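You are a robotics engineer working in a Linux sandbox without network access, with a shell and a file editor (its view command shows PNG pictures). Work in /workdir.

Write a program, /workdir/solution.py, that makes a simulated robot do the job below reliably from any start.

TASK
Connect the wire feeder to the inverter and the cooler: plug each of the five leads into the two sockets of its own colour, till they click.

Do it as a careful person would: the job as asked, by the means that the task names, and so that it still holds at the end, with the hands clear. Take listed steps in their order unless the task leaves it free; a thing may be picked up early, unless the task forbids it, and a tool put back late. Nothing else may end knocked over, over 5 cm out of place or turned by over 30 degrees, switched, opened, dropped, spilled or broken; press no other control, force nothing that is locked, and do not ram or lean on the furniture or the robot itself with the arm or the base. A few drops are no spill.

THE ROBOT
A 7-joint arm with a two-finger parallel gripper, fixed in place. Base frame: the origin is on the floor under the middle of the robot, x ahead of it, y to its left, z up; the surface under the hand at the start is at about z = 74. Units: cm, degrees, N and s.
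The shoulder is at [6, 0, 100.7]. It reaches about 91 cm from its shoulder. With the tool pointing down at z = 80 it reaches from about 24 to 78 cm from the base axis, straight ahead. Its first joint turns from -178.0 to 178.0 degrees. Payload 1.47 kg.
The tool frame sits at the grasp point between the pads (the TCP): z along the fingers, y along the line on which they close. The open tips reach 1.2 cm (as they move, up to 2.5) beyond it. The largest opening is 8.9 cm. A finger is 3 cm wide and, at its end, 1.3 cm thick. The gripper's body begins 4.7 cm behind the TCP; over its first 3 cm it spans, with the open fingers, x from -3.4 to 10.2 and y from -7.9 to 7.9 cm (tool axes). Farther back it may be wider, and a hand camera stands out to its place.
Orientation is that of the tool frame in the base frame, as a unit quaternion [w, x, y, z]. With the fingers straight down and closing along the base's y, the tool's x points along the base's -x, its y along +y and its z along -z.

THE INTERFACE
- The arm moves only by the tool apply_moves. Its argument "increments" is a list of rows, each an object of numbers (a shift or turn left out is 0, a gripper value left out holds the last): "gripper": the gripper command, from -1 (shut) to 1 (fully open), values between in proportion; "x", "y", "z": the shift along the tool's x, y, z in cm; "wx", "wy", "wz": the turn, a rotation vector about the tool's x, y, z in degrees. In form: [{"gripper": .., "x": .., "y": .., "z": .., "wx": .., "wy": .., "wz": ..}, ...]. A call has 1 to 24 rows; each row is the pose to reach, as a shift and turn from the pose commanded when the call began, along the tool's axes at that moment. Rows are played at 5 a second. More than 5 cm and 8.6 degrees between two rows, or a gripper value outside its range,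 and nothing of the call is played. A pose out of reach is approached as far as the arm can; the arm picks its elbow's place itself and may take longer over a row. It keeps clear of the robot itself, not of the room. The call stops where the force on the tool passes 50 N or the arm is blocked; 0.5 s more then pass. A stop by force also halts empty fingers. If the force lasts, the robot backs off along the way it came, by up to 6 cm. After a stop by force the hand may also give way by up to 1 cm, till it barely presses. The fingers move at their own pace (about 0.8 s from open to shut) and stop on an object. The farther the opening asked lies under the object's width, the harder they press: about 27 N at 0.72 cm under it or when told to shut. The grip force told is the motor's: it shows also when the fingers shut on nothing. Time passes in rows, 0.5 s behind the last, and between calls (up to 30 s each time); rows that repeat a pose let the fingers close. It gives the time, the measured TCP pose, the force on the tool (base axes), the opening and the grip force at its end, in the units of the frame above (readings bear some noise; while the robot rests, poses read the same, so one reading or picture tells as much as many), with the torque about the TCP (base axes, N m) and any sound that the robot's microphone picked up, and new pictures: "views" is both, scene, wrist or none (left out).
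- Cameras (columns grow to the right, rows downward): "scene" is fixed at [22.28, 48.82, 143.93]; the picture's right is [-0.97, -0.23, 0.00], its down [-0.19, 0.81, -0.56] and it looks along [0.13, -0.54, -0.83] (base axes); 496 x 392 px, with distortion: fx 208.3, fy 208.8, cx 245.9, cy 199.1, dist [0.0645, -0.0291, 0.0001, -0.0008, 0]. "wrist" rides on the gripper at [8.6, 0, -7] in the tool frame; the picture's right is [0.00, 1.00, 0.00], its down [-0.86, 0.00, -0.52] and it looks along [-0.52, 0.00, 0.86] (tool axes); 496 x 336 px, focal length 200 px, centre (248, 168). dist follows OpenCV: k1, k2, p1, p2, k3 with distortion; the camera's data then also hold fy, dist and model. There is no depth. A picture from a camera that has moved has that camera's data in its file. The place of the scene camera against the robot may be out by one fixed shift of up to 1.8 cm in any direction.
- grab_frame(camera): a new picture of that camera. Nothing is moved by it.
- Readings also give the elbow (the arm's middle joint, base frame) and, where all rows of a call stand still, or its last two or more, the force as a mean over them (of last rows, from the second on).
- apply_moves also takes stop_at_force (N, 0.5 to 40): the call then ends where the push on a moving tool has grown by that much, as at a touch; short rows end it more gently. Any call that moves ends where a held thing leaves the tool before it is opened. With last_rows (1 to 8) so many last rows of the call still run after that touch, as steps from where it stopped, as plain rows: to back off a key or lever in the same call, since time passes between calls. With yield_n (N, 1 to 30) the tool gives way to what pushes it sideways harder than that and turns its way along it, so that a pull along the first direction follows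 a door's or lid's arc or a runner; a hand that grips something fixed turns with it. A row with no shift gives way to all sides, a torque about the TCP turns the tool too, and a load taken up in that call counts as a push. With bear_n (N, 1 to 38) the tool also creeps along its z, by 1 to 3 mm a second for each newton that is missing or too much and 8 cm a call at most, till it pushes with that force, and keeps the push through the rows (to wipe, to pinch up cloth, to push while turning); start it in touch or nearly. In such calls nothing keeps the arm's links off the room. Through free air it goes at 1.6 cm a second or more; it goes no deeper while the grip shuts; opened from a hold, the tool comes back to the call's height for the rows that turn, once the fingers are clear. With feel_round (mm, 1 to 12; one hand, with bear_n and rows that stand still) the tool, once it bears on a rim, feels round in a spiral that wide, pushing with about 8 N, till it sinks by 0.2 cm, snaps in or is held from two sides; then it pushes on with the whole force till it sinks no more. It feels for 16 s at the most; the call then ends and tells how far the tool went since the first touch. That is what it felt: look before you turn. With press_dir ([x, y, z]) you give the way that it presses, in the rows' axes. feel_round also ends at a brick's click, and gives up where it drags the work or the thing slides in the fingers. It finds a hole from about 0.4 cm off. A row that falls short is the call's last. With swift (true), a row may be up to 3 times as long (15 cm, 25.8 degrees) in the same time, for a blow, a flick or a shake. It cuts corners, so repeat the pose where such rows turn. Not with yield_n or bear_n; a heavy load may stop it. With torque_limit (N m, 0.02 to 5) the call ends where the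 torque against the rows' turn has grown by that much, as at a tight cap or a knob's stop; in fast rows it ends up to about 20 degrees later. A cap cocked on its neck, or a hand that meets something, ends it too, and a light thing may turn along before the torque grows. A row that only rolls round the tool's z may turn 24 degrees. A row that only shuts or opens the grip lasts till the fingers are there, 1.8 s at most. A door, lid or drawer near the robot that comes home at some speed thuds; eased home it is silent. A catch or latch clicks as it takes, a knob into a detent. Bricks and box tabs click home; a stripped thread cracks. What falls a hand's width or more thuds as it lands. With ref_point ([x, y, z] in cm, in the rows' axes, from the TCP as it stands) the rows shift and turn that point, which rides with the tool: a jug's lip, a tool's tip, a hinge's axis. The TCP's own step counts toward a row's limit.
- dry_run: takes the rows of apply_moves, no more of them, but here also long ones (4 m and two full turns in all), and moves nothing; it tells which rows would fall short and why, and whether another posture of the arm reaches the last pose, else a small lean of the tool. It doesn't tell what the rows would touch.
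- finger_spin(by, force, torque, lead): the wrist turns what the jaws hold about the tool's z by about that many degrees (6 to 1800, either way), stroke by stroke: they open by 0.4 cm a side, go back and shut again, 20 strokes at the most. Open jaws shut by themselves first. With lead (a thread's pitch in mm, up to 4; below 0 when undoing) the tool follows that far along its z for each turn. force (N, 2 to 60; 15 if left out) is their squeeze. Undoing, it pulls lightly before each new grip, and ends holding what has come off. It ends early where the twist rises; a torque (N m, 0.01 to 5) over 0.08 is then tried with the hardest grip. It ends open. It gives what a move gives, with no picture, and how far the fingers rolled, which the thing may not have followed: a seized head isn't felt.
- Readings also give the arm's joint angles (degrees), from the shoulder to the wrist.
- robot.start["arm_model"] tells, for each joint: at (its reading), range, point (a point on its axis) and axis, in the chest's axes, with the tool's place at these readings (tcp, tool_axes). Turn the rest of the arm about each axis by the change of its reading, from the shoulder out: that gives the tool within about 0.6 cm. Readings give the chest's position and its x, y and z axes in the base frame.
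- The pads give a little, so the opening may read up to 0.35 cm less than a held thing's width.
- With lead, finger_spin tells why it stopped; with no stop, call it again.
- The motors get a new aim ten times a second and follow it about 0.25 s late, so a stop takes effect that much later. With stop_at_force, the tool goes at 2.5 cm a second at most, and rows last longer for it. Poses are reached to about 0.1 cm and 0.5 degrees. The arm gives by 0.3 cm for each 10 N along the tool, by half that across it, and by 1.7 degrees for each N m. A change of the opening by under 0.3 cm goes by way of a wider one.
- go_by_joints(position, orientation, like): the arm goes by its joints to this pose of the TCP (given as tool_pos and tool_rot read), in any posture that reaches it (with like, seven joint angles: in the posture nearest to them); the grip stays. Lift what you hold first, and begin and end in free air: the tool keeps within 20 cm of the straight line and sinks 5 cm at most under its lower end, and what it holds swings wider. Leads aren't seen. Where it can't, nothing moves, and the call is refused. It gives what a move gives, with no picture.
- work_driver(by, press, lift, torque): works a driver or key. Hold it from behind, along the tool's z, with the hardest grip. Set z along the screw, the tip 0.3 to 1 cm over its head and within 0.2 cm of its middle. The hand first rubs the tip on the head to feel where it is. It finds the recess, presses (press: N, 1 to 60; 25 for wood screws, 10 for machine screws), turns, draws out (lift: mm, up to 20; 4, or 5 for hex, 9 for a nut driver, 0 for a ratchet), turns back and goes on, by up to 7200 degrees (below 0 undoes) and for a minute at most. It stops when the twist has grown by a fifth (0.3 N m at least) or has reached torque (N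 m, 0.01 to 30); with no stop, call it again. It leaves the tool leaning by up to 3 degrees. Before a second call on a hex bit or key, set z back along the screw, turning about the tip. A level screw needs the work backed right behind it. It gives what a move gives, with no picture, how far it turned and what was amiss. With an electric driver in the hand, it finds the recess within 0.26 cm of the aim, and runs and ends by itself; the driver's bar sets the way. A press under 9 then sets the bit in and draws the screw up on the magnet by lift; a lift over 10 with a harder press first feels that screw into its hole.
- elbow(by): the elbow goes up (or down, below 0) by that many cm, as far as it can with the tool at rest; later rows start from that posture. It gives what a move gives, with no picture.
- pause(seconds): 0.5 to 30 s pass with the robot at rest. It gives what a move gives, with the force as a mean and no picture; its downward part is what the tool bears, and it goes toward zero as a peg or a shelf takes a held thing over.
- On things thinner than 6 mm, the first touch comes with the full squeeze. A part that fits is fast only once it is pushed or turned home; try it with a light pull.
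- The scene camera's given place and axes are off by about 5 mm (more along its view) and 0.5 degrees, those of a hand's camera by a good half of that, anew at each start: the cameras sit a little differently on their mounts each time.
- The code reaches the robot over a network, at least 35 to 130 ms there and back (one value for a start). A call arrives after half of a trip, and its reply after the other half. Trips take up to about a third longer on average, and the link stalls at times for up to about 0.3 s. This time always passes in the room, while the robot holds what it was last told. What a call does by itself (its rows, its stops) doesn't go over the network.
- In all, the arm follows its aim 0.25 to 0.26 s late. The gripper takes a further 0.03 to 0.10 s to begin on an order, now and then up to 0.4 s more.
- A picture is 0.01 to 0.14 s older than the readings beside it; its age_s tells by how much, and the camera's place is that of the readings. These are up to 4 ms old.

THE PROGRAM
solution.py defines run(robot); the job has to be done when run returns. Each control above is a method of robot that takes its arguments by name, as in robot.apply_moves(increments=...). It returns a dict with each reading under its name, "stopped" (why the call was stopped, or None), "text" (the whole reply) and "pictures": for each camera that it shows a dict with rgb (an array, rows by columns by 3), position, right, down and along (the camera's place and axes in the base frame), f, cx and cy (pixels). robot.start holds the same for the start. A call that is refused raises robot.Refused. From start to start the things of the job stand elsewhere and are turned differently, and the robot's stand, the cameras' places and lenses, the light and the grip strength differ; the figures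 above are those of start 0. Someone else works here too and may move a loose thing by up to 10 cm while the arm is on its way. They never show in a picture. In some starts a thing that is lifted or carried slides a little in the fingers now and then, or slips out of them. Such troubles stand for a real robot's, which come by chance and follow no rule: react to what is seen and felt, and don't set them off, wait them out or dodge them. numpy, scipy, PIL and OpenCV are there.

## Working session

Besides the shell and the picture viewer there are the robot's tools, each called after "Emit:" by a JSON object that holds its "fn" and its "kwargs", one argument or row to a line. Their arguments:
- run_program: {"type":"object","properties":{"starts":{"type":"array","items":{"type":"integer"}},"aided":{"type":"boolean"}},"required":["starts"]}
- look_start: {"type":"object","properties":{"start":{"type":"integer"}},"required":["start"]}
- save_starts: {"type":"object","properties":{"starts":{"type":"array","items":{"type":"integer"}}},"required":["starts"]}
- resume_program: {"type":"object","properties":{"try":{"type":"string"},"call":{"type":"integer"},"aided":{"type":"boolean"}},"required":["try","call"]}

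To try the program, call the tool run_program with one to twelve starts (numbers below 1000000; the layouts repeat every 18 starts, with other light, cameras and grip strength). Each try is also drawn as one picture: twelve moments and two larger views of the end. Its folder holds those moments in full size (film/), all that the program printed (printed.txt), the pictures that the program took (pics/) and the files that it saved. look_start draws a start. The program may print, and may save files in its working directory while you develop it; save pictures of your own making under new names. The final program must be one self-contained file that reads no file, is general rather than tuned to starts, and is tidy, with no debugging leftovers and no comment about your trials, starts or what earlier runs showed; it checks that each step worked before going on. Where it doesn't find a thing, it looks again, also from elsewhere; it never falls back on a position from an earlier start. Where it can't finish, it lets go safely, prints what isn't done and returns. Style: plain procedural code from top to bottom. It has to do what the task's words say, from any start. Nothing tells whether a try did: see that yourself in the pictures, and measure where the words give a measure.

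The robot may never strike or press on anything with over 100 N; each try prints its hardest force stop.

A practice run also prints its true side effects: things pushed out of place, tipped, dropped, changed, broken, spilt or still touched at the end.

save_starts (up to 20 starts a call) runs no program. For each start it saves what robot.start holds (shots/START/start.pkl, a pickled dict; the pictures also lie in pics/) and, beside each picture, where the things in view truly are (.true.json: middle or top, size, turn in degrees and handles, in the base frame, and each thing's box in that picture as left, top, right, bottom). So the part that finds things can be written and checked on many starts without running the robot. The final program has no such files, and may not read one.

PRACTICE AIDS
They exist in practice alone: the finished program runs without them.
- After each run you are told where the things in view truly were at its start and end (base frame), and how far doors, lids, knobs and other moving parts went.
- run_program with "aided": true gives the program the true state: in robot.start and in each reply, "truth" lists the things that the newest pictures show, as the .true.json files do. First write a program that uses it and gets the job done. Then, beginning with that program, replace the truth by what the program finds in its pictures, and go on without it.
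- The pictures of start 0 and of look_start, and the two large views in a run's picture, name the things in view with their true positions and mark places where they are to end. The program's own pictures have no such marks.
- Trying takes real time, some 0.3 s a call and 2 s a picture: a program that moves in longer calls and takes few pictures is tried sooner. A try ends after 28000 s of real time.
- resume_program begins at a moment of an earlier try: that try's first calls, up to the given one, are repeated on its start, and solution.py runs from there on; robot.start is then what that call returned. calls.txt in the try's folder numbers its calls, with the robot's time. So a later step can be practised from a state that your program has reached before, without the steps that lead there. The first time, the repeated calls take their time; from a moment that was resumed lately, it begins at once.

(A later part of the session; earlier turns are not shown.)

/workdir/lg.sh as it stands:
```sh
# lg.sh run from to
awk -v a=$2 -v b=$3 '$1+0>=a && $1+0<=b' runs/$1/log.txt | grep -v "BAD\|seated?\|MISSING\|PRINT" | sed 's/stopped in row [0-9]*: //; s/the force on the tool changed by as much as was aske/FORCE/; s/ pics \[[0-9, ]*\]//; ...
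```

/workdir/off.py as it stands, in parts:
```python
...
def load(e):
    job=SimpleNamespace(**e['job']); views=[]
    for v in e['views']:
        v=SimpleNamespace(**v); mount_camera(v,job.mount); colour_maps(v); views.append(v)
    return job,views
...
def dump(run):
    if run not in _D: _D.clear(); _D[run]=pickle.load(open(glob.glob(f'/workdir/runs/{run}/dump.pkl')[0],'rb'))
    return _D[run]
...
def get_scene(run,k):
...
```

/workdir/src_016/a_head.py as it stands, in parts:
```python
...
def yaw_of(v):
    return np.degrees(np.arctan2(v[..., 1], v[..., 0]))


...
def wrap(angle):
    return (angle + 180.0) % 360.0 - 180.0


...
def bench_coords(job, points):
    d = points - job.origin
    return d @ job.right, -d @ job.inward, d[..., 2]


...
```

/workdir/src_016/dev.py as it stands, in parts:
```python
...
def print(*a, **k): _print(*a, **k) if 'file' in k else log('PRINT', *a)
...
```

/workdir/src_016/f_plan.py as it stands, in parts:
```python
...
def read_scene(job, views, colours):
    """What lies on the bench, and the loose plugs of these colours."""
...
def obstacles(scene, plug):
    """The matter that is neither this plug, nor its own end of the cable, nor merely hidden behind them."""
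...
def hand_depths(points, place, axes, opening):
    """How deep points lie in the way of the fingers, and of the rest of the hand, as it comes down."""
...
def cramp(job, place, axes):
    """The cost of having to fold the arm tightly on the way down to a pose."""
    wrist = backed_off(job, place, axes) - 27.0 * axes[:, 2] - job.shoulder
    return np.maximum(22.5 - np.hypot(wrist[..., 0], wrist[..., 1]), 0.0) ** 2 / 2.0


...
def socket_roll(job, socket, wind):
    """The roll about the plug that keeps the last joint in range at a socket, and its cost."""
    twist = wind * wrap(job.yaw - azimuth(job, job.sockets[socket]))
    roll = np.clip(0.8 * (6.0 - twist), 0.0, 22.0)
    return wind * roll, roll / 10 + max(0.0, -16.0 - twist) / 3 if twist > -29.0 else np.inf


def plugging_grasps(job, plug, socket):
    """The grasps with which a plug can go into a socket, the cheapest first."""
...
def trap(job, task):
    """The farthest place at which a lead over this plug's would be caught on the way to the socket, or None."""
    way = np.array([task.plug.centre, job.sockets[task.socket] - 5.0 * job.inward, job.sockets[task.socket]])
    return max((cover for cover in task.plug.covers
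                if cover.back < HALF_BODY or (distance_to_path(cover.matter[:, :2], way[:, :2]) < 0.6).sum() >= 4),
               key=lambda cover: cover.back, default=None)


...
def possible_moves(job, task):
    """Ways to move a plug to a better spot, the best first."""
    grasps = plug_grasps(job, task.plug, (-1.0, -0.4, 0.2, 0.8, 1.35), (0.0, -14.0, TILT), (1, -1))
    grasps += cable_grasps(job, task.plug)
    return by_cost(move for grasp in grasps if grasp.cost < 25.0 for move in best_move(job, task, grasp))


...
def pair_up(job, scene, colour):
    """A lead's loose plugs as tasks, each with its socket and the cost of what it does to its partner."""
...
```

View /workdir/tmp/a.png

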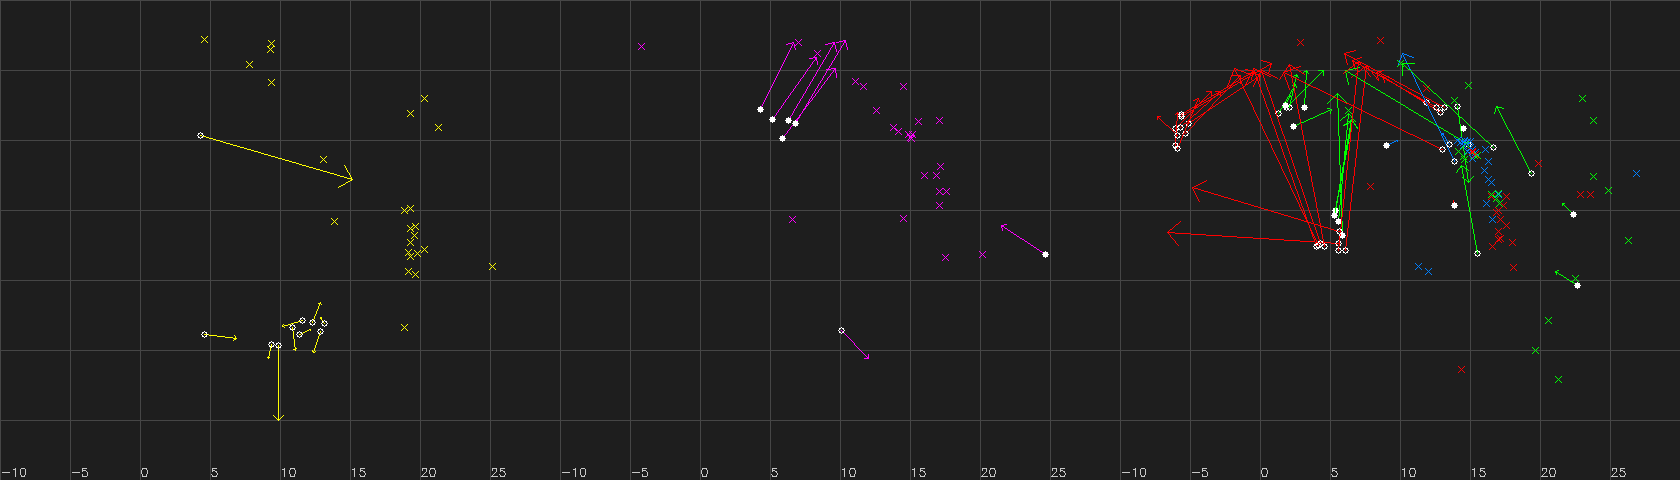

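```bash
cd /workdir && grep -n "passed 50\|50 N\|over 50" runs/016_start*/log.txt | cut -c1-220; sh lg.sh 016_start16 1009 1158; echo; sh lg.sh 016_start11 1025 1176; echo; sh lg.sh 016_start1 2207 2348 | grep -v "socket [0-9] " | head -30; sh lg.sh 016_start1 2651 2812 | head -60
```

```text
runs/016_start16/log.txt:197:1695.9      . stopped in row 2: the force on the tool passed its limit at 50 N (the    [23.5 21.4  2.5] F [0.0, 0.0, 2.0] w 0.57
runs/016_start9/log.txt:8:  80.2      . stopped in row 2: the force on the tool passed its limit at 50 N (the    [-23.2  24.    2.6] F [1.6, 0.8, 0.0] w 0.64
runs/016_start9/log.txt:156:1300.2      . stopped in row 5: the force on the tool passed its limit at 50 N (the    [-14.   21.6   2.9] F [0.3, -0.6, 0.4] w 2.76
1009.4 scene 26 plugged [0, 2, 3, 5, 6, 8]
1009.4 == work red [-1.9 18.7 0.8] y42 p-0 s0.98 f0.91 n14 -> socket 9 cost 16.4 loops [] 
1019.3 scene 27 plugged [0, 2, 3, 5, 6, 8]
1019.3 red [-4.8 21.4 0.8] y31 p-0 s1.03 f0.92 n10 err [-0.1 -0.1 0.1 0.4 0. ]
1019.3 red [-2. 18.7 0.8] y42 p0 s1.01 f0.92 n15 err [-0.1 -0.1 0.1 -0. 0. ]
1019.3 plug_in cost 6.7 wind 1 open 2.8 body 1 roll 0.0 at [-0.1 20.3 3. ] back 1.4
1035.8 took 1.66 firm True lean 29 short 0.04
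1066.1 . it sank and bears again, or is held from two sides; [26.7 4.2 6.9] F [-0.7, -1.1, 0.4] w 1.66
1114.2 pushed False tip err [0.51, -1.37, -0.12]
1114.2 lay at [ 3.2 19.5 3. ]
1130.7 . FORCE [ 3.2 19.3 4.2] F [0.6, 0.8, 1.8] w 1.66
1132.8 . FORCE [ 3.2 19.4 4.2] F [-0.4, -0.1, 1.2] w 1.66
1147.4 !! TROUBLE it doesn't click

1025.9 scene 26 plugged [0, 2, 3, 5, 6, 8, 9]
1025.9 == work red [26.7 5.4 0.8] y-9 p-0 s0.87 f0.82 n14 -> socket 7 cost 3.1 loops [] 
1036.3 scene 27 plugged [0, 2, 3, 5, 6, 8, 9]
1036.3 red [26.7 5.5 0.8] y-9 p-0 s0.84 f0.74 n14 err [ 0. 0.1 0. -0.2 0.1]
1036.3 shifting cost 5.3 wind 1 open 2.0 body 0 roll None at [23.2 19.6 2.8] back 14.0 total 10.4 to [32.3 9.7 0.8] y-9 | next ['12c', '12c', '13c', '
1054.0 took 0.66 firm False lean 12 short 0.03
1054.0 lay at [28.9 23.8 2.8]
1058.2 . FORCE [27.4 22.4 4.1] F [1.7, 2.3, -0.2] w 0.66
1060.8 . FORCE pop [28. 22.8 4.2] F [-0.4, -0.3, 1.0] w 0.66
1091.6 socket 0 True 3.6
1091.6 socket 1 False 0.0
1091.6 socket 2 True 3.1
1091.6 socket 3 True 3.6
1091.6 socket 4 False 0.0
1091.6 socket 5 True 3.1
1091.6 socket 6 True 3.2
1091.6 socket 7 False 0.0
1091.6 socket 8 True 3.1
1091.6 socket 9 True 0.0
1102.2 scene 28 plugged [0, 2, 3, 5, 6, 8]
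1102.2 == work red [32. 9.6 0.8] y-10 p-0 s0.93 f0.91 n14 -> socket 7 cost 3.6 loops [] 
1113.9 scene 29 plugged [0, 2, 3, 5, 6, 8]
1113.9 red [32. 9.8 0.8] y-10 p0 s0.88 f0.88 n14 err [-0.2 0. 0. 0. 0. ]
1113.9 red [27.5 6.4 1. ] y20 p-4 s0.85 f0.90 n19 err [-0.1 0. -0. -0.8 -0.6]
1113.9 plug_in cost 5.8 wind 1 open 2.8 body 1 roll 0.0 at [32.1 10.9 3. ] back 0.2
1132.9 . FORCE [31.9 11. 3.6] F [1.0, 0.6, 2.1] w 2.78
1135.2 . FORCE [32. 11.1 3.6] F [0.4, -0.5, 2.0] w 2.78
1139.5 took 1.68 firm False lean 21 short 0.59
1139.5 lay at [26. 15.3 3. ]
1147.4 . FORCE [26. 15.3 3.6] F [-0.1, -0.1, 0.4] w 1.68
1149.6 . FORCE [26. 15.3 3.6] F [0.3, -0.4, 0.7] w 1.68
1164.6 !! TROUBLE the grip is poor

2207.2 scene 63 plugged [0, 1, 2, 3, 4, 6, 8]
2219.4 scene 64 plugged [0, 1, 2, 3, 4, 6, 8]
2219.4 green [-18.2 6.4 0.8] y-24 p-0 s0.92 f0.92 n14 err [-0.2 0. -0. 0.5 0.2]
2219.4 plug_in cost 25.5 wind -1 open 2.8 body 1 roll -15.916610716056836 at [-18.9 7.3 3. ] back 0.2
2239.6 . FORCE [-19.5 8.3 6. ] F [-2.6, -1.4, 2.6] w 2.8
2242.4 . FORCE [-19.7 7.9 5. ] F [-3.9, -0.7, 4.2] w 2.88
2245.0 . FORCE [-19.5 7.6 4.3] F [-2.3, -0.5, 3.1] w 2.91
2247.4 . FORCE [-19.5 7.6 4.2] F [-3.3, -1.4, 2.9] w 2.92
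2249.6 . None pop [-19.1 7.5 3.8] F [-3.2, -0.6, 4.4] w 2.95
2263.7 !! TROUBLE no grip: the fingers stopped 0.9 cm short and 3.0 cm apart
2286.1 PRESS 2
2286.1 scene 65 plugged [0, 1, 3, 4, 6, 8]
2306.8 took 1.71 firm True lean 21 short 0.11
2651.2 scene 74 plugged [0, 1, 2, 3, 4, 6, 7, 8, 9]
2651.2 == work green [-22.3 7. 0.9] y41 p-1 s0.85 f0.89 n14 -> socket 5 cost 16.0 loops [] TRAP
2660.3 scene 75 plugged [0, 1, 2, 3, 4, 6, 7, 8, 9]
2660.3 green [-22.3 7. 0.9] y41 p-0 s0.84 f0.88 n14 err [-0.2 -0. -0.1 -0.7 0.2]
2660.3 plug_in cost 10.6 wind 1 open 2.8 body 1 roll 0.0 at [-21.8 8. 3. ] back 0.2
2674.7 . FORCE [-21.3 8.4 4.6] F [-0.4, -0.8, 0.4] w 2.79
2677.2 . FORCE [-21.6 8.1 3.5] F [-0.9, -1.6, 2.0] w 2.79
2679.5 . FORCE [-21.6 8.1 3.6] F [-0.5, -1.2, 1.9] w 2.79
2683.5 took 1.72 firm False lean 21 short 0.63
2683.5 lay at [-21.8 8. 3. ]
2691.3 . FORCE [-21.6 8. 3.6] F [-1.1, -0.4, 0.9] w 1.69
2693.5 . FORCE [-21.6 8. 3.6] F [-0.4, -0.6, 1.4] w 1.69
2708.6 !! TROUBLE the grip is poor
2721.5 scene 76 plugged [0, 1, 2, 3, 4, 6, 7, 8, 9]
2721.5 == work green [-20.5 3.3 1. ] y13 p-2 s0.87 f0.93 n17 -> socket 5 cost 16.0 loops [] TRAP
2731.6 scene 77 plugged [0, 1, 2, 3, 4, 6, 7, 8, 9]
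2731.6 green [-20.5 3.3 1. ] y13 p-2 s0.83 f0.92 n19 err [-0.3 0. 0. 1.6 -0.2]
2731.6 plug_in cost 6.0 wind 1 open 2.8 body 1 roll 0.0 at [-19.8 5.6 3. ] back 1.4
2747.9 . FORCE [-19.7 6.1 4.4] F [0.1, -0.2, -0.1] w 2.74
2750.7 . FORCE [-19.8 5.5 3. ] F [0.4, -1.3, 2.2] w 2.74
2754.8 took 1.66 firm True lean 29 short -0.04
2773.8 pushed True tip err [-0.07, 1.16, -0.26]
2798.5 socket 0 True 3.8
2798.5 socket 1 True 3.5
2798.5 socket 2 True 0.0
2798.5 socket 3 True 3.9
2798.5 socket 4 True 3.5
2798.5 socket 5 True 3.1
2798.5 socket 6 True 3.2
2798.5 socket 7 True 3.1
2798.5 socket 8 True 3.0
2798.5 socket 9 True 3.2
2810.4 scene 78 plugged [0, 1, 3, 4, 5, 6, 7, 8, 9]
2810.4 == work green [-6.3 7.9 0.8] y48 p-0 s0.84 f0.87 n14 -> socket 2 cost 16.0 loops [] TRAP
```

```bash
cd /workdir && grep -h "     \. " runs/016_start*/log.txt | sed 's/^ *[0-9.]* *\. //; s/\[.*//; s/row [0-9]*/row/; s/[0-9.]\+/N/g' | sort | uniq -c | sort -rn | head -20; grep -c BAD runs/016_start*/log.txt | tr '\n' ' '; grep -c MISSING runs/016_start*/log.txt | tr '\n' ' '; grep -h "socket [0-9] \(True\|False\)" runs/016_start*/log.txt | awk '{print $3,$4,$5}' | sort | uniq -c | awk '{printf "%s:%s:%s x%s  ", $2,substr($3,1,1),$4,$1}'
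```

```text
    215 stopped in row: the force on the tool changed by as much as was aske   
     14 None  REACH 
      4 stopped in row: it sank and bears again, or is held from two sides;    
      3 stopped in row: the force on the tool passed its limit at N N (the    
      2 stopped in row: the arm was blocked (arm near the robot's body); the   
      1 the arm was blocked (forearm on the robot's body); the commanded pose    
      1 stopped in row: the held thing left the tool; the commanded pose is  thud  
      1 stopped in row: the held thing left the tool; the commanded pose is    
      1 stopped in row: the force on the tool changed by as much as was aske pop  
      1 stopped in row: the arm was blocked; the commanded pose is now the m   
      1 None pop  
runs/016_start0/log.txt:0 runs/016_start1/log.txt:13 runs/016_start11/log.txt:1 runs/016_start14/log.txt:0 runs/016_start16/log.txt:5 runs/016_start17/log.txt:0 runs/016_start2/log.txt:1 runs/016_start3/log.txt:4 runs/016_start4/log.txt:0 runs/016_start5/log.txt:0 runs/016_start7/log.txt:0 runs/016_start9/log.txt:3 runs/016_start0/log.txt:0 runs/016_start1/log.txt:7 runs/016_start11/log.txt:1 runs/016_start14/log.txt:0 runs/016_start16/log.txt:0 runs/016_start17/log.txt:0 runs/016_start2/log.txt:0 runs/016_start3/log.txt:0 runs/016_start4/log.txt:0 runs/016_start5/log.txt:0 runs/016_start7/log.txt:0 runs/016_start9/log.txt:0 0:T:3.6 x9  0:T:3.7 x4  0:T:3.8 x1  1:F:0.0 x1  1:T:3.2 x1  1:T:3.3 x2  1:T:3.4 x4  1:T:3.5 x6  2:T:0.0 x1  2:T:3.0 x7  2:T:3.1 x5  2:T:4.9 x1  3:T:3.6 x1  3:T:3.7 x7  3:T:3.8 x3  3:T:3.9 x3  4:F:0.0 x1  4:T:3.3 x3  4:T:3.4 x3  4:T:3.5 x7  5:F:0.0 x1  5:T:3.0 x4  5:T:3.1 x9  6:T:3.1 x3  6:T:3.2 x9  6:T:3.3 x2  7:F:0.0 x2  7:T:3.1 x7  7:T:3.2 x4  7:T:3.3 x1  8:T:3.0 x1  8:T:3.1 x5  8:T:3.2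 x6  8:T:3.3 x2  9:F:0.0 x1  9:T:0.0 x1  9:T:3.1 x3  9:T:3.2 x6  9:T:3.3 x3  
```

```bash
cd /workdir && grep -h "50 N" runs/016_start9/calls.txt runs/016_start9/printed.txt | head -3; head -c 600 runs/016_start9/calls.txt; echo; sh lg.sh 016_start9 39 127; sh lg.sh 016_start9 1274 1320;  sh lg.sh 016_start16 1669 1730; grep -h "blocked" runs/016_start*/log.txt | cut -c1-200; cat src/e_leads.py
```

```text
1 1.7 s dry_run
2 3.7 s apply_moves
3 4.5 s apply_moves
4 4.7 s dry_run
5 6.3 s apply_moves
6 7.1 s apply_moves
7 7.3 s dry_run
8 8.8 s apply_moves
9 9.7 s apply_moves
10 10.3 s dry_run
11 11.8 s apply_moves
12 12.6 s apply_moves
13 12.8 s dry_run
14 14.3 s apply_moves
15 15.1 s apply_moves
16 15.3 s dry_run
17 18.5 s apply_moves
18 19.3 s apply_moves
19 19.5 s dry_run
20 21.8 s apply_moves
21 22.6 s apply_moves
22 22.8 s dry_run
23 24.7 s apply_moves
24 25.5 s apply_moves
25 25.8 s dry_run
26 27.4 s apply_moves
27 28.2 s apply_moves
28 29.5 s dry_run
29 31.2 s apply_moves
30 32.0 s apply_move
 39.5 scene 0 plugged []
 39.5 == work yellow [-19.9 13.5 0.9] y-15 p-1 s0.95 f0.91 n16 -> socket 1 cost 16.0 loops ['black'] 
 56.2 scene 1 plugged []
 56.2 yellow [-20. 13.5 0.9] y-14 p-1 s0.95 f0.86 n16 err [-0. -0. 0. 0.7 1.1]
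 56.2 yellow [-13.9 15.9 0.9] y-18 p-0 s0.75 f0.82 n14 err [ 0. 0.1 -0.1 0.8 0. ]
 56.2 shifting cost 4.0 wind -1 open 1.8 body 0 roll None at [-23.2 24. 2.6] back 11.0 total 6.1 to [-26.9 22.1 0.9] y-14 | next ['6c', '6c', '6c', '6
 80.2 . the force on the tool passed its limit at 50 N (the [-23.2 24. 2.6] F [1.6, 0.8, 0.0] w 0.64
 80.2 took 0.64 firm False lean 1 short -0.01
 80.2 lay at [-30.1 32.6 2.6]
 87.8 . FORCE [-30.1 32.5 2.7] F [0.2, -0.4, 0.1] w 0.54
 90.0 . FORCE [-30.1 32.5 2.7] F [0.7, -0.6, 1.3] w 0.54
 92.2 . FORCE [-30.1 32.5 2.7] F [-0.3, -0.2, 1.4] w 0.54
1274.3 scene 34 plugged [0, 3, 6, 7, 8, 9]
1274.3 == work green [-14.5 20.5 0.9] y26 p-1 s1.05 f0.83 n10 -> socket 2 cost 2.6 loops [] 
1285.4 scene 35 plugged [0, 3, 6, 7, 8, 9]
1285.4 green [-7.7 17.6 0.9] y23 p2 s0.95 f0.94 n14 err [-0.2 0. -0. -0. 0.1]
1285.4 green [-14.5 20.6 0.9] y26 p0 s0.98 f0.89 n11 err [-0.2 0. 0. -0.2 0.3]
1285.4 plug_in cost 3.6 wind 1 open 2.8 body 1 roll 9.90444001311937 at [-14.1 21.5 3. ] back 0.2
1300.2 . the force on the tool passed its limit at 50 N (the [-14. 21.6 2.9] F [0.3, -0.6, 0.4] w 2.76
1304.2 took 1.64 firm True lean 21 short -0.01
1669.7 scene 44 plugged [0, 1, 2, 3, 4, 5, 6, 8, 9]
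1669.7 == work red [10.1 17.6 0.8] y79 p0 s0.71 f0.81 n19 -> socket 7 cost 16.0 loops [] TRAP
1678.1 scene 45 plugged [0, 1, 2, 3, 4, 5, 6, 8, 9]
1678.1 red [10.1 17.6 0.8] y79 p-0 s0.71 f0.81 n19 err [-0.2 -0. -0. -0. 0. ]
1678.1 shifting cost 4.9 wind 1 open 2.0 body 0 roll None at [23.6 21.3 2.6] back 14.0 total 14.6 to [21.1 17.9 0.8] y79 | next ['15c', '15c', '16c', 
1695.9 . the force on the tool passed its limit at 50 N (the [23.5 21.4 2.5] F [0.0, 0.0, 2.0] w 0.57
1695.9 took 0.57 firm False lean 0 short -0.08
1695.9 lay at [34.6 21.7 2.6]
1698.0 . FORCE [23.6 21.4 3.7] F [0.9, -0.4, 1.6] w 0.7
1705.3 . FORCE [34.6 21.6 2.8] F [2.1, 1.8, 0.8] w 0.64
1028.5      . stopped in row 4: the arm was blocked; the commanded pose is now the m   [-29.5  23.4  22. ] F [0.0, 0.3, 0.4] w 8.84
1029.4      . the arm was blocked (forearm on the robot's body); the commanded pose    [-29.5  23.3  22. ] F [-0.2, 0.1, -0.1] w 8.84
1030.6      . stopped in row 2: the arm was blocked (arm near the robot's body); the   [-29.4  23.4  21.8] F [-0.1, 0.0, -0.4] w 8.84
2366.5      . stopped in row 4: the arm was blocked (arm near the robot's body); the   [-26.7  23.1  22.6] F [-0.6, 0.2, -0.9] w 8.9
# ---------------------------------------------------------------- finding the leads
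# Each pixel is labelled as bare ground, as one of the COLOURS (1 to 5), as unsure or as hidden.

BARE, UNSURE, HIDDEN = 0, 6, 7
VOXEL = 0.33


def label_of(colour):
    return COLOURS.index(colour) + 1


def finger_reach(opening):
    """How far the fingertips are beyond the tool point."""
    return 2.5 - 0.6 * (opening / FULL_OPENING) ** 2


def box_corners(xs, ys, zs):
    return np.array([[x, y, z] for x in xs for y in ys for z in zs], float)


def hand_mask(view):
    """The pixels that the hand covers."""
    mask = np.zeros(view.rgb.shape[:2], np.uint8)
    half, tip = view.opening / 2.0, finger_reach(view.opening)
    boxes = [box_corners((-3.4, 2.6), (-8, 8), (-4.7, -4.6))]
    for side in (-1, 1):
        boxes.append(box_corners((-1.7, 1.7), (side * (half - 0.1), side * (half + 1.2)), (-2, tip + 0.1)))
        boxes.append(box_corners((-1.9, 1.9), (side * (half - 0.3), side * (half + 3.2)), (-4.7, tip - 2.6)))
    for box in boxes:
        pixels, _ = project(view, view.tool_place + box @ view.tool_axes.T)
        cv2.fillConvexPoly(mask, cv2.convexHull(np.round(pixels).astype(np.int32)), 1)
    return mask > 0


def segment(view):
    """Label each pixel by its colour. Near a lead, what may be a glint or a shadow is left open."""
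    maps = np.array([view.maps[colour] for colour in HUE])
    labels = np.where(view.shade < 0.42, label_of("black"), BARE).astype(np.uint8)
    coloured = maps.sum(axis=0) > 0.5
    labels[coloured] = np.array([label_of(colour) for colour in HUE])[maps.argmax(axis=0)[coloured]]
    disc = cv2.getStructuringElement(cv2.MORPH_ELLIPSE, (19, 19))
    near_black = cv2.dilate((labels == label_of("black")).astype(np.uint8), disc) > 0
    enclosed = cv2.morphologyEx((labels != BARE).astype(np.uint8), cv2.MORPH_CLOSE, disc) > 0
    dim = (view.shade < 0.6) | (enclosed & (view.image.max(axis=2) < 0.75))
    labels[(labels == BARE) & ((near_black & dim) | (enclosed & (view.saturation > 0.14)))] = UNSURE
    specks = cv2.morphologyEx((labels == BARE).astype(np.uint8), cv2.MORPH_TOPHAT, np.ones((3, 3), np.uint8)) > 0
    labels[specks & near_black] = UNSURE
    return labels


def label_view(job, view):
    """Label the pixels, leaving out the hand, the print on the fronts and the dark floor."""
    rows, columns = np.indices(view.rgb.shape[:2])
    rays = np.dstack([(np.dstack([columns, rows]) - view.centre) / view.focal, np.ones(rows.shape)])
    rays = rays @ view.axes.T
    side, out, height = bench_coords(job, view.place)
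    to_table = height / np.maximum(-rays[..., 2], 1e-3)
    to_front = out / np.maximum(rays @ job.inward, 1e-3)
    side, out, height = bench_coords(job, view.place + rays * np.minimum(to_table, to_front)[..., None])
    view.plain = np.pad(np.where(hand_mask(view), HIDDEN, segment(view)), 1, constant_values=HIDDEN)
    labels = view.plain[1:-1, 1:-1].astype(np.uint8)
    off_table = (out < 0.25) | (out > job.table_depth - 0.4) | (side > job.table_end - 0.4)
    labels[off_table & np.isin(labels, (label_of("black"), UNSURE))] = HIDDEN
    labels[(out > 0.25) & off_table & (labels == BARE)] = HIDDEN
    for place in bench_coords(job, job.sockets)[0]:
        labels[(out < 0.01) & (np.hypot(side - place, height - SOCKET_HEIGHT) < DISC_RADIUS + 0.25)] = HIDDEN
    view.labels = np.pad(labels, 1, constant_values=HIDDEN)
    view.solid = cv2.distanceTransform((view.labels != BARE).astype(np.uint8), cv2.DIST_L2, 3)
    view.solid[view.labels == HIDDEN] = 99.0


def pixel_index(view, points):
    """Where points fall in the padded label picture, as flat indices, and their depths."""
    pixels, depth = project(view, points)
    height, width = view.labels.shape
    column = np.clip(pixels[..., 0] + 1.5, 0, width - 1).astype(np.int32)
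    row = np.clip(pixels[..., 1] + 1.5, 0, height - 1).astype(np.int32)
    return row * width + column, depth


def measure_table(job, views):
    """Find the table's front edge and its right end, where the bright top stops."""
    def edge(steps, points):
        bright = np.array([np.median(sample(view.image.max(axis=2), project(view, points)[0], 0.0), axis=1)
                           for view in views]).max(axis=0)
        return steps[np.flatnonzero(np.r_[bright[1:], 0.0] < 0.45)[0]]

    steps = np.arange(25.0, 55.0, 0.25)
    job.table_end = edge(steps, bench_point(job, steps[:, None], np.arange(4.0, 24.0), 0.0))
    job.table_depth = edge(steps, bench_point(job, np.arange(-25.0, 20.0), steps[:, None], 0.0))


def carve(job, views, sides, outs):
    """The small cubes over a part of the table that no picture sees through.

    Gives their places, their colours' labels, and the radius of the ball that fits round each
    in all pictures but one, since a glint may look like bare ground.
    """
    grid = np.meshgrid(np.arange(*sides, VOXEL), np.arange(max(outs[0], 0.4), outs[1], VOXEL),
                       np.arange(0.4, 8.0, VOXEL), indexing="ij")
    points = bench_point(job, *(axis.ravel() for axis in grid))
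    votes, room = np.zeros((len(points), HIDDEN + 1), np.int8), np.full((len(points), 2), 9.0)
    for view in views:
        grown = np.where(view.labels == BARE, cv2.dilate(view.labels, cv2.getStructuringElement(cv2.MORPH_CROSS, (3, 3))),
                         view.labels)
        index, depth = pixel_index(view, points)
        seen = grown.ravel()[index]
        kept = seen != BARE
        points, votes = points[kept], votes[kept]
        votes[np.arange(len(points)), seen[kept]] += 1
        room = np.sort(np.column_stack([room[kept], (view.solid.ravel()[index] * depth / view.focal)[kept]]))[:, :2]
    colours = votes[:, 1:UNSURE]
    kept = (colours.max(axis=1) >= 2) & (3 * colours.max(axis=1) >= votes[:, 1:HIDDEN].sum(axis=1))
    sure = (room[:, 0] > 0) & (colours.sum(axis=1) >= 3 * votes[:, UNSURE])
    return SimpleNamespace(points=points[kept], votes=votes[kept], room=room[kept, 1], sure=sure[kept],
                           labels=colours[kept].argmax(axis=1) + 1)


def evidence(colour, own, other, bare, unsure=0.0):
    """A table of scores by label."""
    table = np.full(HIDDEN + 1, float(other))
    table[[BARE, UNSURE, HIDDEN, label_of(colour)]] = bare, unsure, 0.0, own
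    return table


def plug_scores(views, colour, centres, directions):
    """How well plugs at these poses fit the pictures: about 1 for a plug that is seen whole."""
    radius = PLUG_RADIUS[colour]
    body = evidence(colour, 1.0, 0.15, -2.0, 0.3 if colour == "black" else -0.3) / 24.0
    beside = evidence(colour, -1.0, 0.0, 0.0) / 24.0
    cable = evidence(colour, 1.0, 0.2, -1.0) / 20.0
    pin = evidence(colour, -1.0, 0.0, 0.0) / 20.0
    if colour != "yellow":
        pin[label_of("yellow")] = (2.0 if colour == "black" else 1.0) / 20.0
    probes = [(t, w * radius, body) for t in (-1.55, -0.8, 0.0, 0.8, 1.55) for w in (-0.8, -0.3, 0.3, 0.8)]
    probes += [(t, w * (radius + 0.35), beside) for t in (-1.4, -0.5, 0.5, 1.4) for w in (-1, 1)]
    probes += [(t, w * 0.9 * radius, beside) for t in (-2.9, 2.8) for w in (-1, 1)] + [(3.7, 0.0, beside)]
    probes += [(t, 0.0, cable) for t in (-3.5, -4.1, -4.7)] + [(t, 0.0, pin) for t in (2.3, 2.6, 2.9)]
    along, across, tables = (np.array(column) for column in zip(*probes))
    total, weight = 0.0, 0.0
    for view in views:
        sideways = unit(np.cross(directions, view.place - centres))
        points = (centres[:, None] + along[:, None] * directions[:, None] + across[:, None] * sideways[:, None])
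        seen = view.labels.ravel()[pixel_index(view, points)[0]]
        total = total + tables[np.arange(len(probes)), seen].sum(axis=1)
        weight = weight + (seen[:, :20] != HIDDEN).mean(axis=1)
    return total / np.maximum(weight, 2.0)


def outline(view, colour, centre, direction):
    """Points on a plug's outline as this view sees it, and steps that lead outward from them."""
    radius = 1.03 * PLUG_RADIUS[colour]
    sideways = unit(np.cross(direction, view.place - centre))
    facing = np.cross(sideways, direction)
    offsets, tangents, outward = [], [], []
    for side in (-1, 1):
        for t, r in [(t, radius) for t in np.linspace(-1.5, 1.5, 7)] + [(-3.5, CABLE_RADIUS[colour])]:
            offsets.append(t * direction + side * r * sideways)
            tangents.append(direction)
            outward.append(side * sideways)
    for end in (-1, 1):
        open_face = end * direction @ (view.place - centre - end * HALF_BODY * direction) > 0
        bulge = -facing if open_face else facing
        whole = not open_face and (colour != "black" or end > 0)
        for angle in np.radians((-50, -25, 0, 25, 50) if whole else (-50, 50)):
            offsets.append(end * HALF_BODY * direction + radius * (np.cos(angle) * bulge + np.sin(angle) * sideways))
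            tangents.append(np.cos(angle) * sideways - np.sin(angle) * bulge)
            outward.append(end * direction)
    return np.array(offsets), np.array(tangents), np.array(outward)


def find_edges(view, colour, pixels, normals, span):
    """How far along each normal the plug's colour ends most sharply, and whether it does."""
    inside = view.image.max(axis=2) if colour == "black" else 1.3 - view.maps[colour]
    steps = span[:, None] * np.linspace(-1.0, 1.0, 31)
    before, after = (sample(inside, pixels[:, None] + (steps + k)[..., None] * normals[:, None]) for k in (-0.8, 0.8))
    rise = (after - before) / np.sqrt(after + 0.05)
    at = np.arange(len(pixels)), (rise * np.exp(-0.7 * (steps / span[:, None]) ** 2)).argmax(axis=1)
    return steps[at], (rise[at] > 0.1) & (np.abs(steps[at]) < 0.95 * span)


def refine_plug(job, views, colour, centre, direction):
    """Fit a plug's pose to the edges of its body; gives the pose and the share of edges found."""
    for reach in (0.6, 0.45, 0.3, 0.25):
        across = unit(np.cross(UP, direction))
        lever = np.array([np.cross(direction, across), across])
        rows, gaps, tried = [], [], 0
        for view in views:
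            offsets, tangents, outward = outline(view, colour, centre, direction)
            points = centre + offsets
            pixels, depth = project(view, points)
            along = project(view, points + 0.1 * tangents)[0] - pixels
            normals = unit(along[:, ::-1] * (1, -1))
            normals *= np.sign(((project(view, points + 0.1 * outward)[0] - pixels) * normals).sum(1))[:, None]
            gap, found = find_edges(view, colour, pixels, normals, reach * view.focal / depth + 1.0)
            just_inside = view.labels.ravel()[pixel_index(view, points - 0.2 * outward)[0]]
            in_sight = np.isin(just_inside, (BARE, UNSURE, label_of(colour)))
            tried += in_sight.sum()
            found &= in_sight
            moves = np.stack([((project(view, points + 0.01 * e)[0] - pixels) * normals).sum(1) / 0.01
                              for e in np.eye(3)], axis=1)
            turns = (moves @ lever.T) * (offsets @ direction)[:, None]
            rows.append(np.column_stack([moves, turns, view.focal / depth])[found])
            gaps.append(gap[found])
        rows, gaps = np.vstack(rows), np.concatenate(gaps)
        ends = np.array([-HALF_BODY, HALF_BODY])
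        rises = np.column_stack([np.tile(UP, (2, 1)), np.outer(ends, lever[:, 2]), np.zeros(2)])
        sunk = job.origin[2] + PLUG_RADIUS[colour] - centre[2] - ends * direction[2]
        change, on_table = np.zeros(6), np.zeros(2)
        for _ in range(6):
            weights = 1.0 / (1.0 + ((gaps - rows @ change) / (2.5 * reach)) ** 2)
            change = np.linalg.solve(
                (rows.T * weights) @ rows + (rises.T * on_table) @ rises + np.diag([3, 3, 3, 30, 30, 300]),
                (rows.T * weights) @ gaps + (rises.T * on_table) @ sunk)
            on_table = 1e4 * (rises @ change < sunk)
        centre, direction = centre + change[:3], unit(direction + change[3:5] @ lever)
    return centre, direction, (np.abs(gaps - rows @ change) < 1.0).sum() / max(tried, 1)


def trace_cable(job, views, colour, centre, direction):
    """Points along the cable, about 1 cm apart, from the plug's ferrule on."""
    table = evidence(colour, 1.0, 0.3, -1.0)
    floor = job.origin[2] + CABLE_RADIUS[colour]
    point, back = centre - (HALF_BODY + FERRULE_LENGTH) * direction, -direction
    yaws, pitches = (grid.ravel() for grid in np.meshgrid(np.arange(-27.0, 28.0, 3.0), np.arange(-12.0, 13.0, 3.0)))
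    path = [point]
    for _ in range(18):
        ways = heading(yaw_of(back) + yaws, 0.8 * pitch_of(back) + pitches)
        ahead = point + ways[:, None] * np.array([0.7, 1.3, 1.9, 2.5])[:, None]
        ahead[..., 2] = np.maximum(ahead[..., 2], floor)
        score, weight = 0.0, 0.0
        for view in views:
            sideways = 0.7 * CABLE_RADIUS[colour] * unit(np.cross(ways, view.place - point))[:, None]
            seen = view.labels.ravel()[pixel_index(view, np.concatenate([ahead - sideways, ahead + sideways], 1))[0]]
            score, weight = score + table[seen].mean(axis=1), weight + (seen != HIDDEN).mean(axis=1)
        score = score / np.maximum(weight, 1.5) - 0.003 * np.abs(yaws) - 0.006 * np.abs(pitches)
        if score.max() < 0.1:
            break
        step = point + ways[score.argmax()]
        step[2] = max(step[2], floor)
        point, back = step, unit(step - point)
        path.append(point)


def fit_plug(job, views, colour, centre, direction):
    centre, direction, fit = refine_plug(job, views, colour, centre, direction)
    score = plug_scores(views, colour, centre[None], direction[None])[0]
    return SimpleNamespace(colour=colour, centre=centre, direction=direction, fit=fit, score=score)


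def find_plugs(job, views, hull, colour, count):
    """Up to so many loose plugs of a colour, the plainest first."""
    radius = PLUG_RADIUS[colour]
    side, out, height = bench_coords(job, hull.points)
    likely = ((hull.votes[:, label_of(colour)] >= 1) & (hull.room > 0.6 * radius) & (height > radius - 0.25)
              & (out > 1.0) & ~((height > 3.5) & (out < 4.5)) & (side > -40.0) & (side < job.table_end))
    centres = hull.points[likely][np.argsort(-hull.votes[likely, label_of(colour)] - hull.room[likely])[:2500]]
    if not len(centres):
        return []
    yaws = np.arange(0.0, 360.0, 12.0)
    scores = np.array([plug_scores(views, colour, centres, np.tile(heading(yaw), (len(centres), 1))) for yaw in yaws])
    plugs = []
    for _ in range(20):
        if len(plugs) == count + 3 or scores.max() < 0.15:
            break
        k, n = np.unravel_index(scores.argmax(), scores.shape)
        near = np.flatnonzero(np.linalg.norm(centres - centres[n], axis=1) < 0.8)
        tries = np.array([(m, yaws[k] + yaw, pitch) for m in near for yaw in (-6, 0, 6) for pitch in (-24, -12, 0, 12, 24)])
        starts, directions = centres[tries[:, 0].astype(int)], heading(tries[:, 1], tries[:, 2])
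        best = (plug_scores(views, colour, starts, directions) - 0.002 * np.abs(tries[:, 2])).argmax()
        plug = fit_plug(job, views, colour, starts[best], directions[best])
        scores[np.ix_(np.abs(wrap(yaws - yaws[k])) < 40.0, near)] = -1.0
        seated = any(np.linalg.norm(job.sockets[k] - HALF_BODY * job.inward - plug.centre) < 2.0 for k in job.plugged)
        if plug.score > 0.35 and plug.fit > 0.25 and plug.score + 2.0 * plug.fit > 1.4 and not seated:
            plugs.append(plug)
            offsets = centres - plug.centre
            along = offsets @ plug.direction
            beside = np.linalg.norm(np.cross(offsets, plug.direction), axis=1)
            scores[:, (np.abs(along) < 3.0) & (beside < 1.4 * radius)] = -1.0
    chosen = []
    for plug in sorted(plugs, key=lambda plug: -plug.score - 0.5 * plug.fit):
        if all(np.linalg.norm(plug.centre - other.centre) > 1.7 * radius for other in chosen):
            plug.cable = trace_cable(job, views, colour, plug.centre, plug.direction)
            chosen.append(plug)
    return chosen[:count]


def standing_out(job, views, socket):
    """How far the body of the plug in a socket stands out from it; 0 if the socket is empty."""
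    colour = SOCKETS[socket][0]
    outs, radius, shares = np.arange(2.6, 6.6, 0.1), PLUG_RADIUS[colour], []
    for view in sorted(views, key=lambda view: np.linalg.norm(view.place - job.sockets[socket]))[:3]:
        sight = unit(view.place - job.sockets[socket] + 2 * HALF_BODY * job.inward)
        sideways, slant = unit(np.cross(job.inward, sight)), 0.6 * radius * abs(sight @ job.inward)
        points = (job.sockets[socket] - (outs + slant)[:, None, None] * job.inward
                  + np.linspace(-1.3, 1.3, 27)[:, None] * sideways)
        seen = view.plain.ravel()[pixel_index(view, points)[0]]
        if (seen != HIDDEN).all():
            shares.append((seen == label_of(colour)).sum(axis=1) * 0.1 / (2.0 * radius))
    thick = np.median(shares, axis=0) > 0.66 if shares else [False]
    return outs[0] + 0.1 * np.sum(thick) if any(thick[:8]) else 0.0
```

```bash
cd /workdir && cat src/d_sockets.py && python3 - <<'EOF'
import pickle,glob,numpy as np
for f in sorted(glob.glob('runs/016_start*/dump.pkl')):
    d=pickle.load(open(f,'rb')); j=d['job']; T=np.array([t[1] for t in d['track']]); 
    low=np.sort(T[:,2])[:3]
    print(f[9:-9], np.round(j['origin'],2), round(j['yaw'],2), j['table_end'], j['table_depth'], 'lowest', low)
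EOF
```

```text
# ---------------------------------------------------------------- finding the sockets

def match_socket_row(job, view):
    """Find the row of coloured discs in a picture from afar: score, yaw and middle."""
    cell = 0.6
    x, y = np.meshgrid(*(np.arange(-100.0, 100.0, cell),) * 2)
    grid = np.stack([x, y, np.full_like(x, ROUGH_TABLE_Z + SOCKET_HEIGHT)], axis=-1)
    pixels, _ = project(view, grid)
    blobs = {colour: np.minimum(cv2.GaussianBlur(sample(view.maps[colour], pixels), (0, 0), 1.4) / 0.5, 1)
             for colour in HUE}
    best = (0.0, 0.0, None)
    looking = yaw_of(view.axes[:, 2])
    for yaw in looking + np.arange(-90.0, 90.0, 1.5):
        dx, dy, _ = -heading(yaw - 90.0) / cell
        score = sum(cv2.warpAffine(blobs[colour], np.float32([[1, 0, side * dx], [0, 1, side * dy]]), x.shape)
                    for colour, side in SOCKETS if colour in HUE)
        if score.max() > best[0]:
            best = (score.max(), yaw, grid.reshape(-1, 3)[score.argmax()])
    return best


def find_disc(job, view, colour, guess, search):
    """The pixel of a socket's middle, from the rim of its disc; None if that isn't well seen."""
    cell = 0.2
    span = np.arange(-round((search + 2.7) / cell), round((search + 2.7) / cell) + 1) * cell
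    across, upward = np.meshgrid(span, span)
    patch = guess + across[..., None] * job.right + upward[..., None] * UP
    radius = np.hypot(across, upward)
    ring, around = (radius > 1.2) & (radius < 1.85), (radius > 2.15) & (radius < 2.7)
    kernel = (ring / ring.sum() - around / around.sum()).astype(np.float32)
    response = cv2.filter2D(sample(view.maps[colour], project(view, patch)[0]), -1, kernel)
    response[radius > search] = 0.0
    if response.max() < 0.35:
        return None
    middle = patch.reshape(-1, 3)[response.argmax()]

    angles, radii = np.arange(72) * np.pi / 36, np.linspace(1.45, 2.5, 22)
    circle = np.column_stack([np.cos(angles), np.sin(angles), np.ones(72)])
    spokes = circle[:, :2] @ np.array([job.right, UP])
    for _ in range(4):
        rays = sample(view.image, project(view, middle + spokes[:, None] * radii[:, None])[0], 9.0)
        inner, outer = rays[:, :3].mean(axis=1), rays[:, -3:].mean(axis=1)
        disc, panel = np.median(inner, axis=0), np.median(outer, axis=0)
        contrast = np.linalg.norm(disc - panel)
        good = ((np.linalg.norm(inner - disc, axis=1) < 0.3 * contrast)
                & (np.linalg.norm(outer - panel, axis=1) < 0.3 * contrast))
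        if good.sum() < 30:
            return None
        step = (inner - outer)[good, None]
        inside = ((rays[good] - outer[good, None]) * step).sum(-1) / (step ** 2).sum(-1)
        rim = radii[0] + (np.clip(inside, -0.1, 1.1).sum(axis=1) - 0.5) * (radii[1] - radii[0])
        fit = np.linalg.lstsq(circle[good], rim, rcond=None)[0]
        middle = middle + fit[0] * job.right + fit[1] * UP
    if good.sum() < 54 or np.std(circle[good] @ fit - rim) > 0.07 or abs(fit[2] - DISC_RADIUS) > 0.3:
        return None
    return project(view, middle)[0]


def adjust_sockets(job, views, search):
    """Solve for the sockets' places and the camera's mounting; gives each socket's sightings."""
    sightings = [[(k, find_disc(job, view, colour, job.sockets[k], search))
                  for k, (colour, _) in enumerate(SOCKETS) if colour in HUE or search < 2.0]
                 for view in views]
    sightings = [[(k, pixel) for k, pixel in seen if pixel is not None] for seen in sightings]
    counts = np.bincount([k for seen in sightings for k, _ in seen], minlength=len(SOCKETS))
    if (counts >= 2).sum() < 4:
        raise Trouble("too few sockets seen")
    sides = np.array([side for _, side in SOCKETS])

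    def misfit(values):
        mount, middle, yaw, offsets = values[:6], values[6:9], values[9], values[10:].reshape(-1, 3)
        sockets = middle + sides[:, None] * heading(yaw - 90.0) + offsets
        errors = [mount, 0.2 * offsets.ravel()]
        errors += [3.0 * np.diff(offsets[list(machine)], axis=0).ravel() for machine in MACHINES]
        for view, seen in zip(views, sightings):
            mount_camera(view, mount)
            errors += [project(view, sockets[k])[0] - pixel for k, pixel in seen]
        return np.concatenate(errors)

    start = np.r_[job.mount, job.origin + SOCKET_HEIGHT * UP, job.yaw, np.zeros(3 * len(SOCKETS))]
    values = least_squares(misfit, start, loss="soft_l1", f_scale=0.5, max_nfev=25).x
    if np.median(np.abs(misfit(values))) > 1.0:
        raise Trouble("the pictures of the sockets don't agree")
    job.mount = values[:6]
    job.sockets = values[6:9] + sides[:, None] * heading(values[9] - 90.0) + values[10:].reshape(-1, 3)
    along, middle = np.polyfit(sides, job.sockets, 1)
    set_bench(job, middle - SOCKET_HEIGHT * UP, yaw_of(along) + 90.0)
    return counts


def socket_view(job, side, out, height, yaw, tilt, roll=0.0):
    axes = turn(roll * heading(job.yaw + yaw)) @ tool_axes(job.yaw + yaw, tilt)
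    return look_from(job, bench_point(job, side, out, height), axes, 1)


def measure_sockets(job):
    """Look at the fronts from several sides, first from a safe distance."""
    job.sockets = bench_point(job, [side for _, side in SOCKETS], 0.0, SOCKET_HEIGHT)
    views = [socket_view(job, side, 19.0, 21.0, yaw, 25.0) for side, yaw in ((18, 0), (0, 5), (-16, 20))]
    adjust_sockets(job, views, 4.0)
    for pose in ((-23, 10, 12, 20, 25), (-10, 11, 13, 50, 10), (2, 9, 12, 5, 5, -20),
                 (12, 11, 14, 45, 35), (22, 10, 12, 5, 25, 15), (14, 11, 13, -25, 15)):
        views.append(socket_view(job, *pose))
    counts = adjust_sockets(job, views, 1.0)
    for k in np.flatnonzero(counts < 2):
        views += [socket_view(job, SOCKETS[k][1] + side, 10, 12, 10 + 3 * side, 25) for side in (0, 6)]
    if counts.min() < 2 and adjust_sockets(job, views, 1.5).min() < 1:
        raise Trouble("a socket isn't to be seen")


def find_sockets(job):
    """Find the machines, turning to look around if they aren't in the first picture."""
    view = make_view(job, job.robot.start)
    for toward in (0.0, 40.0, -40.0, 80.0, -80.0, None):
        score, yaw, middle = match_socket_row(job, view)
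        if score > 3.3:
            set_bench(job, middle - SOCKET_HEIGHT * UP, yaw)
            try:
                return measure_sockets(job)
            except Trouble as trouble:
                print("Looking again:", trouble)
                job.mount = np.zeros(6)
        if toward is not None:
            view = look_from(job, *home_pose(job, toward, 1), 1)
    raise Trouble("the machines' sockets weren't found")


start0 [54.82 35.05 73.97] 44.97 35.75 30.5 lowest [76.49 76.49 76.49]
start1 [58.39 31.57 73.93] 44.97 35.75 30.25 lowest [76.48 76.49 76.49]
start11 [51.33 38.66 73.96] 44.97 35.75 30.0 lowest [76.5  76.51 76.53]
start14 [61.94 28.03 73.95] 45.13 35.75 31.0 lowest [76.49 76.51 76.52]
start16 [58.62 -9.1  74.02] 0.1 35.75 30.75 lowest [76.48 76.48 76.5 ]
start17 [58.62 -9.04 73.94] -0.05 35.75 30.5 lowest [76.51 76.51 76.52]
start2 [ 58.62 -18.98  73.98] 0.02 35.75 31.0 lowest [76.48 76.48 76.51]
start3 [ 68.56 -14.07  73.97] 0.02 36.0 31.0 lowest [76.41 76.45 76.49]
start4 [ 58.61 -24.09  74.01] 0.0 35.75 30.25 lowest [76.56 76.56 76.56]
start5 [62.01 28.01 73.97] 45.0 35.75 30.5 lowest [76.51 76.52 76.52]
start7 [58.44 31.47 74.04] 45.07 35.75 30.75 lowest [76.51 76.54 76.55]
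start9 [ 58.6  -14.07  73.97] 0.06 35.75 31.25 lowest [76.5  76.51 76.51]
```

```bash
cd /workdir && cat pv.py && cat > t19.py <<'EOF'
# t19.py run t colour : cost parts of the plugging grasps in the last scene at or before t
from off import *
run,t,c=sys.argv[1],float(sys.argv[2]),sys.argv[3]
S=dump(run)['scenes']; k=[i for i,e in enumerate(S) if e['clock']<=t+1][-1]
job,views,cols,T=get_scene(run,k); sc=read_scene(job,views,[c])
for task in pair_up(job,sc,c):
    p=task.plug; print(np.array(bench_coords(job,p.centre)), wrap(yaw_of(p.direction)-job.yaw), task.socket, trap(job,task) and trap(job,task).back)
    for g in plugging_grasps(job,p,task.socket):
        f,r=hand_depths(p.obstacles,g.place,g.axes,g.opening)
        print('  wind',g.wind,'cost %.1f'%g.cost,'cramp %.1f'%cramp(job,g.place,g.axes),'fingers %.1f rest %.1f'%(np.clip(f/.6,0,1).sum()/3,np.clip(r/.6,0,1).sum()/25),'roll',socket_roll(job,task.socket,g.wind),'back',g.back, 'where', np.array(bench_coords(job,p.obstacles[np.maximum(f,r)>0])).mean(axis=1) if (np.maximum(f,r)>0).any() else '')
    t0=time.time(); ms=possible_moves(job,task); print('  moves',[round(m.cost,1) for m in ms[:5]],'%.1fs'%(time.time()-t0))
EOF
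export OMP_NUM_THREADS=1; python3 t19.py 016_start2 1260 yellow; python3 t19.py 016_start9 1490 yellow; python3 t19.py 016_start4 1085 yellow
```

```text
# pv.py run:scene ... -> the planner's choice on top views
from off import *
def one(a):
    run,t=a; k=[i for i,e in enumerate(dump(run)['scenes']) if len(e['colours'])==5 and e['clock']<=t+1][-1]; job,views,cols,T=get_scene(run,k); K=6; a=run+' t%d'%t
    sc=read_scene(job,views,COLOURS); im=top(job,sc,K); t0=time.time()
    px=lambda p:np.stack([(bench_coords(job,p)[0]+46)*K,bench_coords(job,p)[1]*K],-1).astype(np.int32)
    for c in COLOURS: cv2.polylines(im,[px(loop_path(job,c))],False,tuple(int(x*.45) for x in LP[label_of(c)]),1)
    task=choose_task(job,sc); txt='none'
    if task:
        g=plugging_grasps(job,task.plug,task.socket); txt='%s->%d %s g%.0f'%(task.plug.colour[:4],task.socket,''.join(c[0] if c!='black' else 'k' for c in task.loops),g[0].cost if g else 99)
        cv2.circle(im,tuple(px(task.plug.centre)),14,(0,160,255),2)
        if task.loops or not g or g[0].cost>7 or trap(job,task):
            ms=possible_moves(job,task)
            if ms:
                m=ms[0]; h=holding(m.grasp,m.grasp.place,m.grasp.axes); c=m.place+m.axes@h.centre; d=m.axes@h.direction
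                cv2.arrowedLine(im,tuple(px(c-1.9*d)),tuple(px(c+3*d)),(0,160,255),2); cv2.line(im,tuple(px(m.grasp.place)),tuple(px(m.place)),(255,255,0),1)
                txt+=' T'*bool(trap(job,task))+' move %.0f/%.0f %s'%(m.grasp.cost,m.cost,'body' if m.grasp.on_body else 'cable')
    cv2.putText(im,a[4:]+' r%.0f '%bench_coords(job,job.shoulder)[0]+txt+' %.0fs'%(time.time()-t0),(5,198),0,.42,(255,255,255),1); return im
from multiprocessing import Pool
A=[]
for a in sys.argv[1:]:
    if 'start' in a: run=a
    else: A.append((run,int(a)))
cv2.imwrite('tmp/a.png',grid(Pool(2).map(one,A,1),3))
[-35.51  22.44   0.9 ] -35.00346997711799 1 None
  moves [np.float64(140.4), np.float64(140.8)] 0.3s
[-33.89  24.25   0.93] -20.56151405136896 4 1.7199999999999993
  wind -1 cost 19.1 cramp 0.0 fingers 12.3 rest 0.8 roll (np.float64(-16.3048168448114), np.float64(1.6304816844811398)) back 1.7 where [-35.57  25.67   3.42]
  moves [] 0.2s
[-35.52  23.43   0.93] -31.78787996648208 1 None
  moves [] 0.2s
[-33.84  25.07   0.9 ] -19.35189247661728 4 1.7199999999999993
  wind -1 cost 21.1 cramp 0.0 fingers 15.1 rest 0.3 roll (np.float64(-12.236526376850406), np.float64(1.2236526376850407)) back 1.7 where [-35.42  26.17   2.56]
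  moves [] 0.2s
[-35.92  22.28   0.9 ] -38.61745368029196 1 None
  moves [np.float64(142.3)] 0.2s
[-34.52  24.73   0.9 ] -22.156606639187345 4 0.7199999999999998
  wind -1 cost 10.6 cramp 2.5 fingers 3.6 rest 0.0 roll (np.float64(-20.355096565008218), np.float64(3.183466558587579)) back 1.35 where [-36.34  25.03   2.04]
  moves [] 0.1s
```

```bash
cd /workdir && export OMP_NUM_THREADS=1; cat lv.py | head -30; grep -n "scene" runs/016_start9/log.txt | awk '$2>1465 && $2<1500'
```

```text
# lv.py run scene side out : crops of all views with their labels
from off import *
job,views,cols,T=get_scene(sys.argv[1],int(sys.argv[2])); c=bench_point(job,float(sys.argv[3]),float(sys.argv[4]),1.0); ims=[]
for v in views:
    p,d=project(v,c)
    if not(0<p[0]<496 and 0<p[1]<336): continue
    z=d/9; M=np.float32([[z,0,90-z*p[0]],[0,z,70-z*p[1]]])
    ims.append(np.vstack([cv2.warpAffine(bright(v),M,(180,140)),cv2.warpAffine(LP[v.labels[1:-1,1:-1]],M,(180,140),flags=0)]))
cv2.imwrite('tmp/a.png',grid(ims[-8:],min(8,len(ims))))
```

```bash
cd /workdir && export OMP_NUM_THREADS=1; grep "scene" runs/016_start9/log.txt | awk '$1>1465 && $1<1500' | cut -c1-60; k=$(grep "scene" runs/016_start9/log.txt | awk '$1<1491{k=$3}END{print k}'); python3 lv.py 016_start9 $k -34.5 24
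```

```text
1470.5 scene 42 call 730 pics [175, 176, 177, 178] plugged [
1481.2 scene 43 call 736 pics [175, 176, 177, 178, 179, 180,
1496.5 scene 44 call 744 pics [182, 183, 184, 185] plugged [
```

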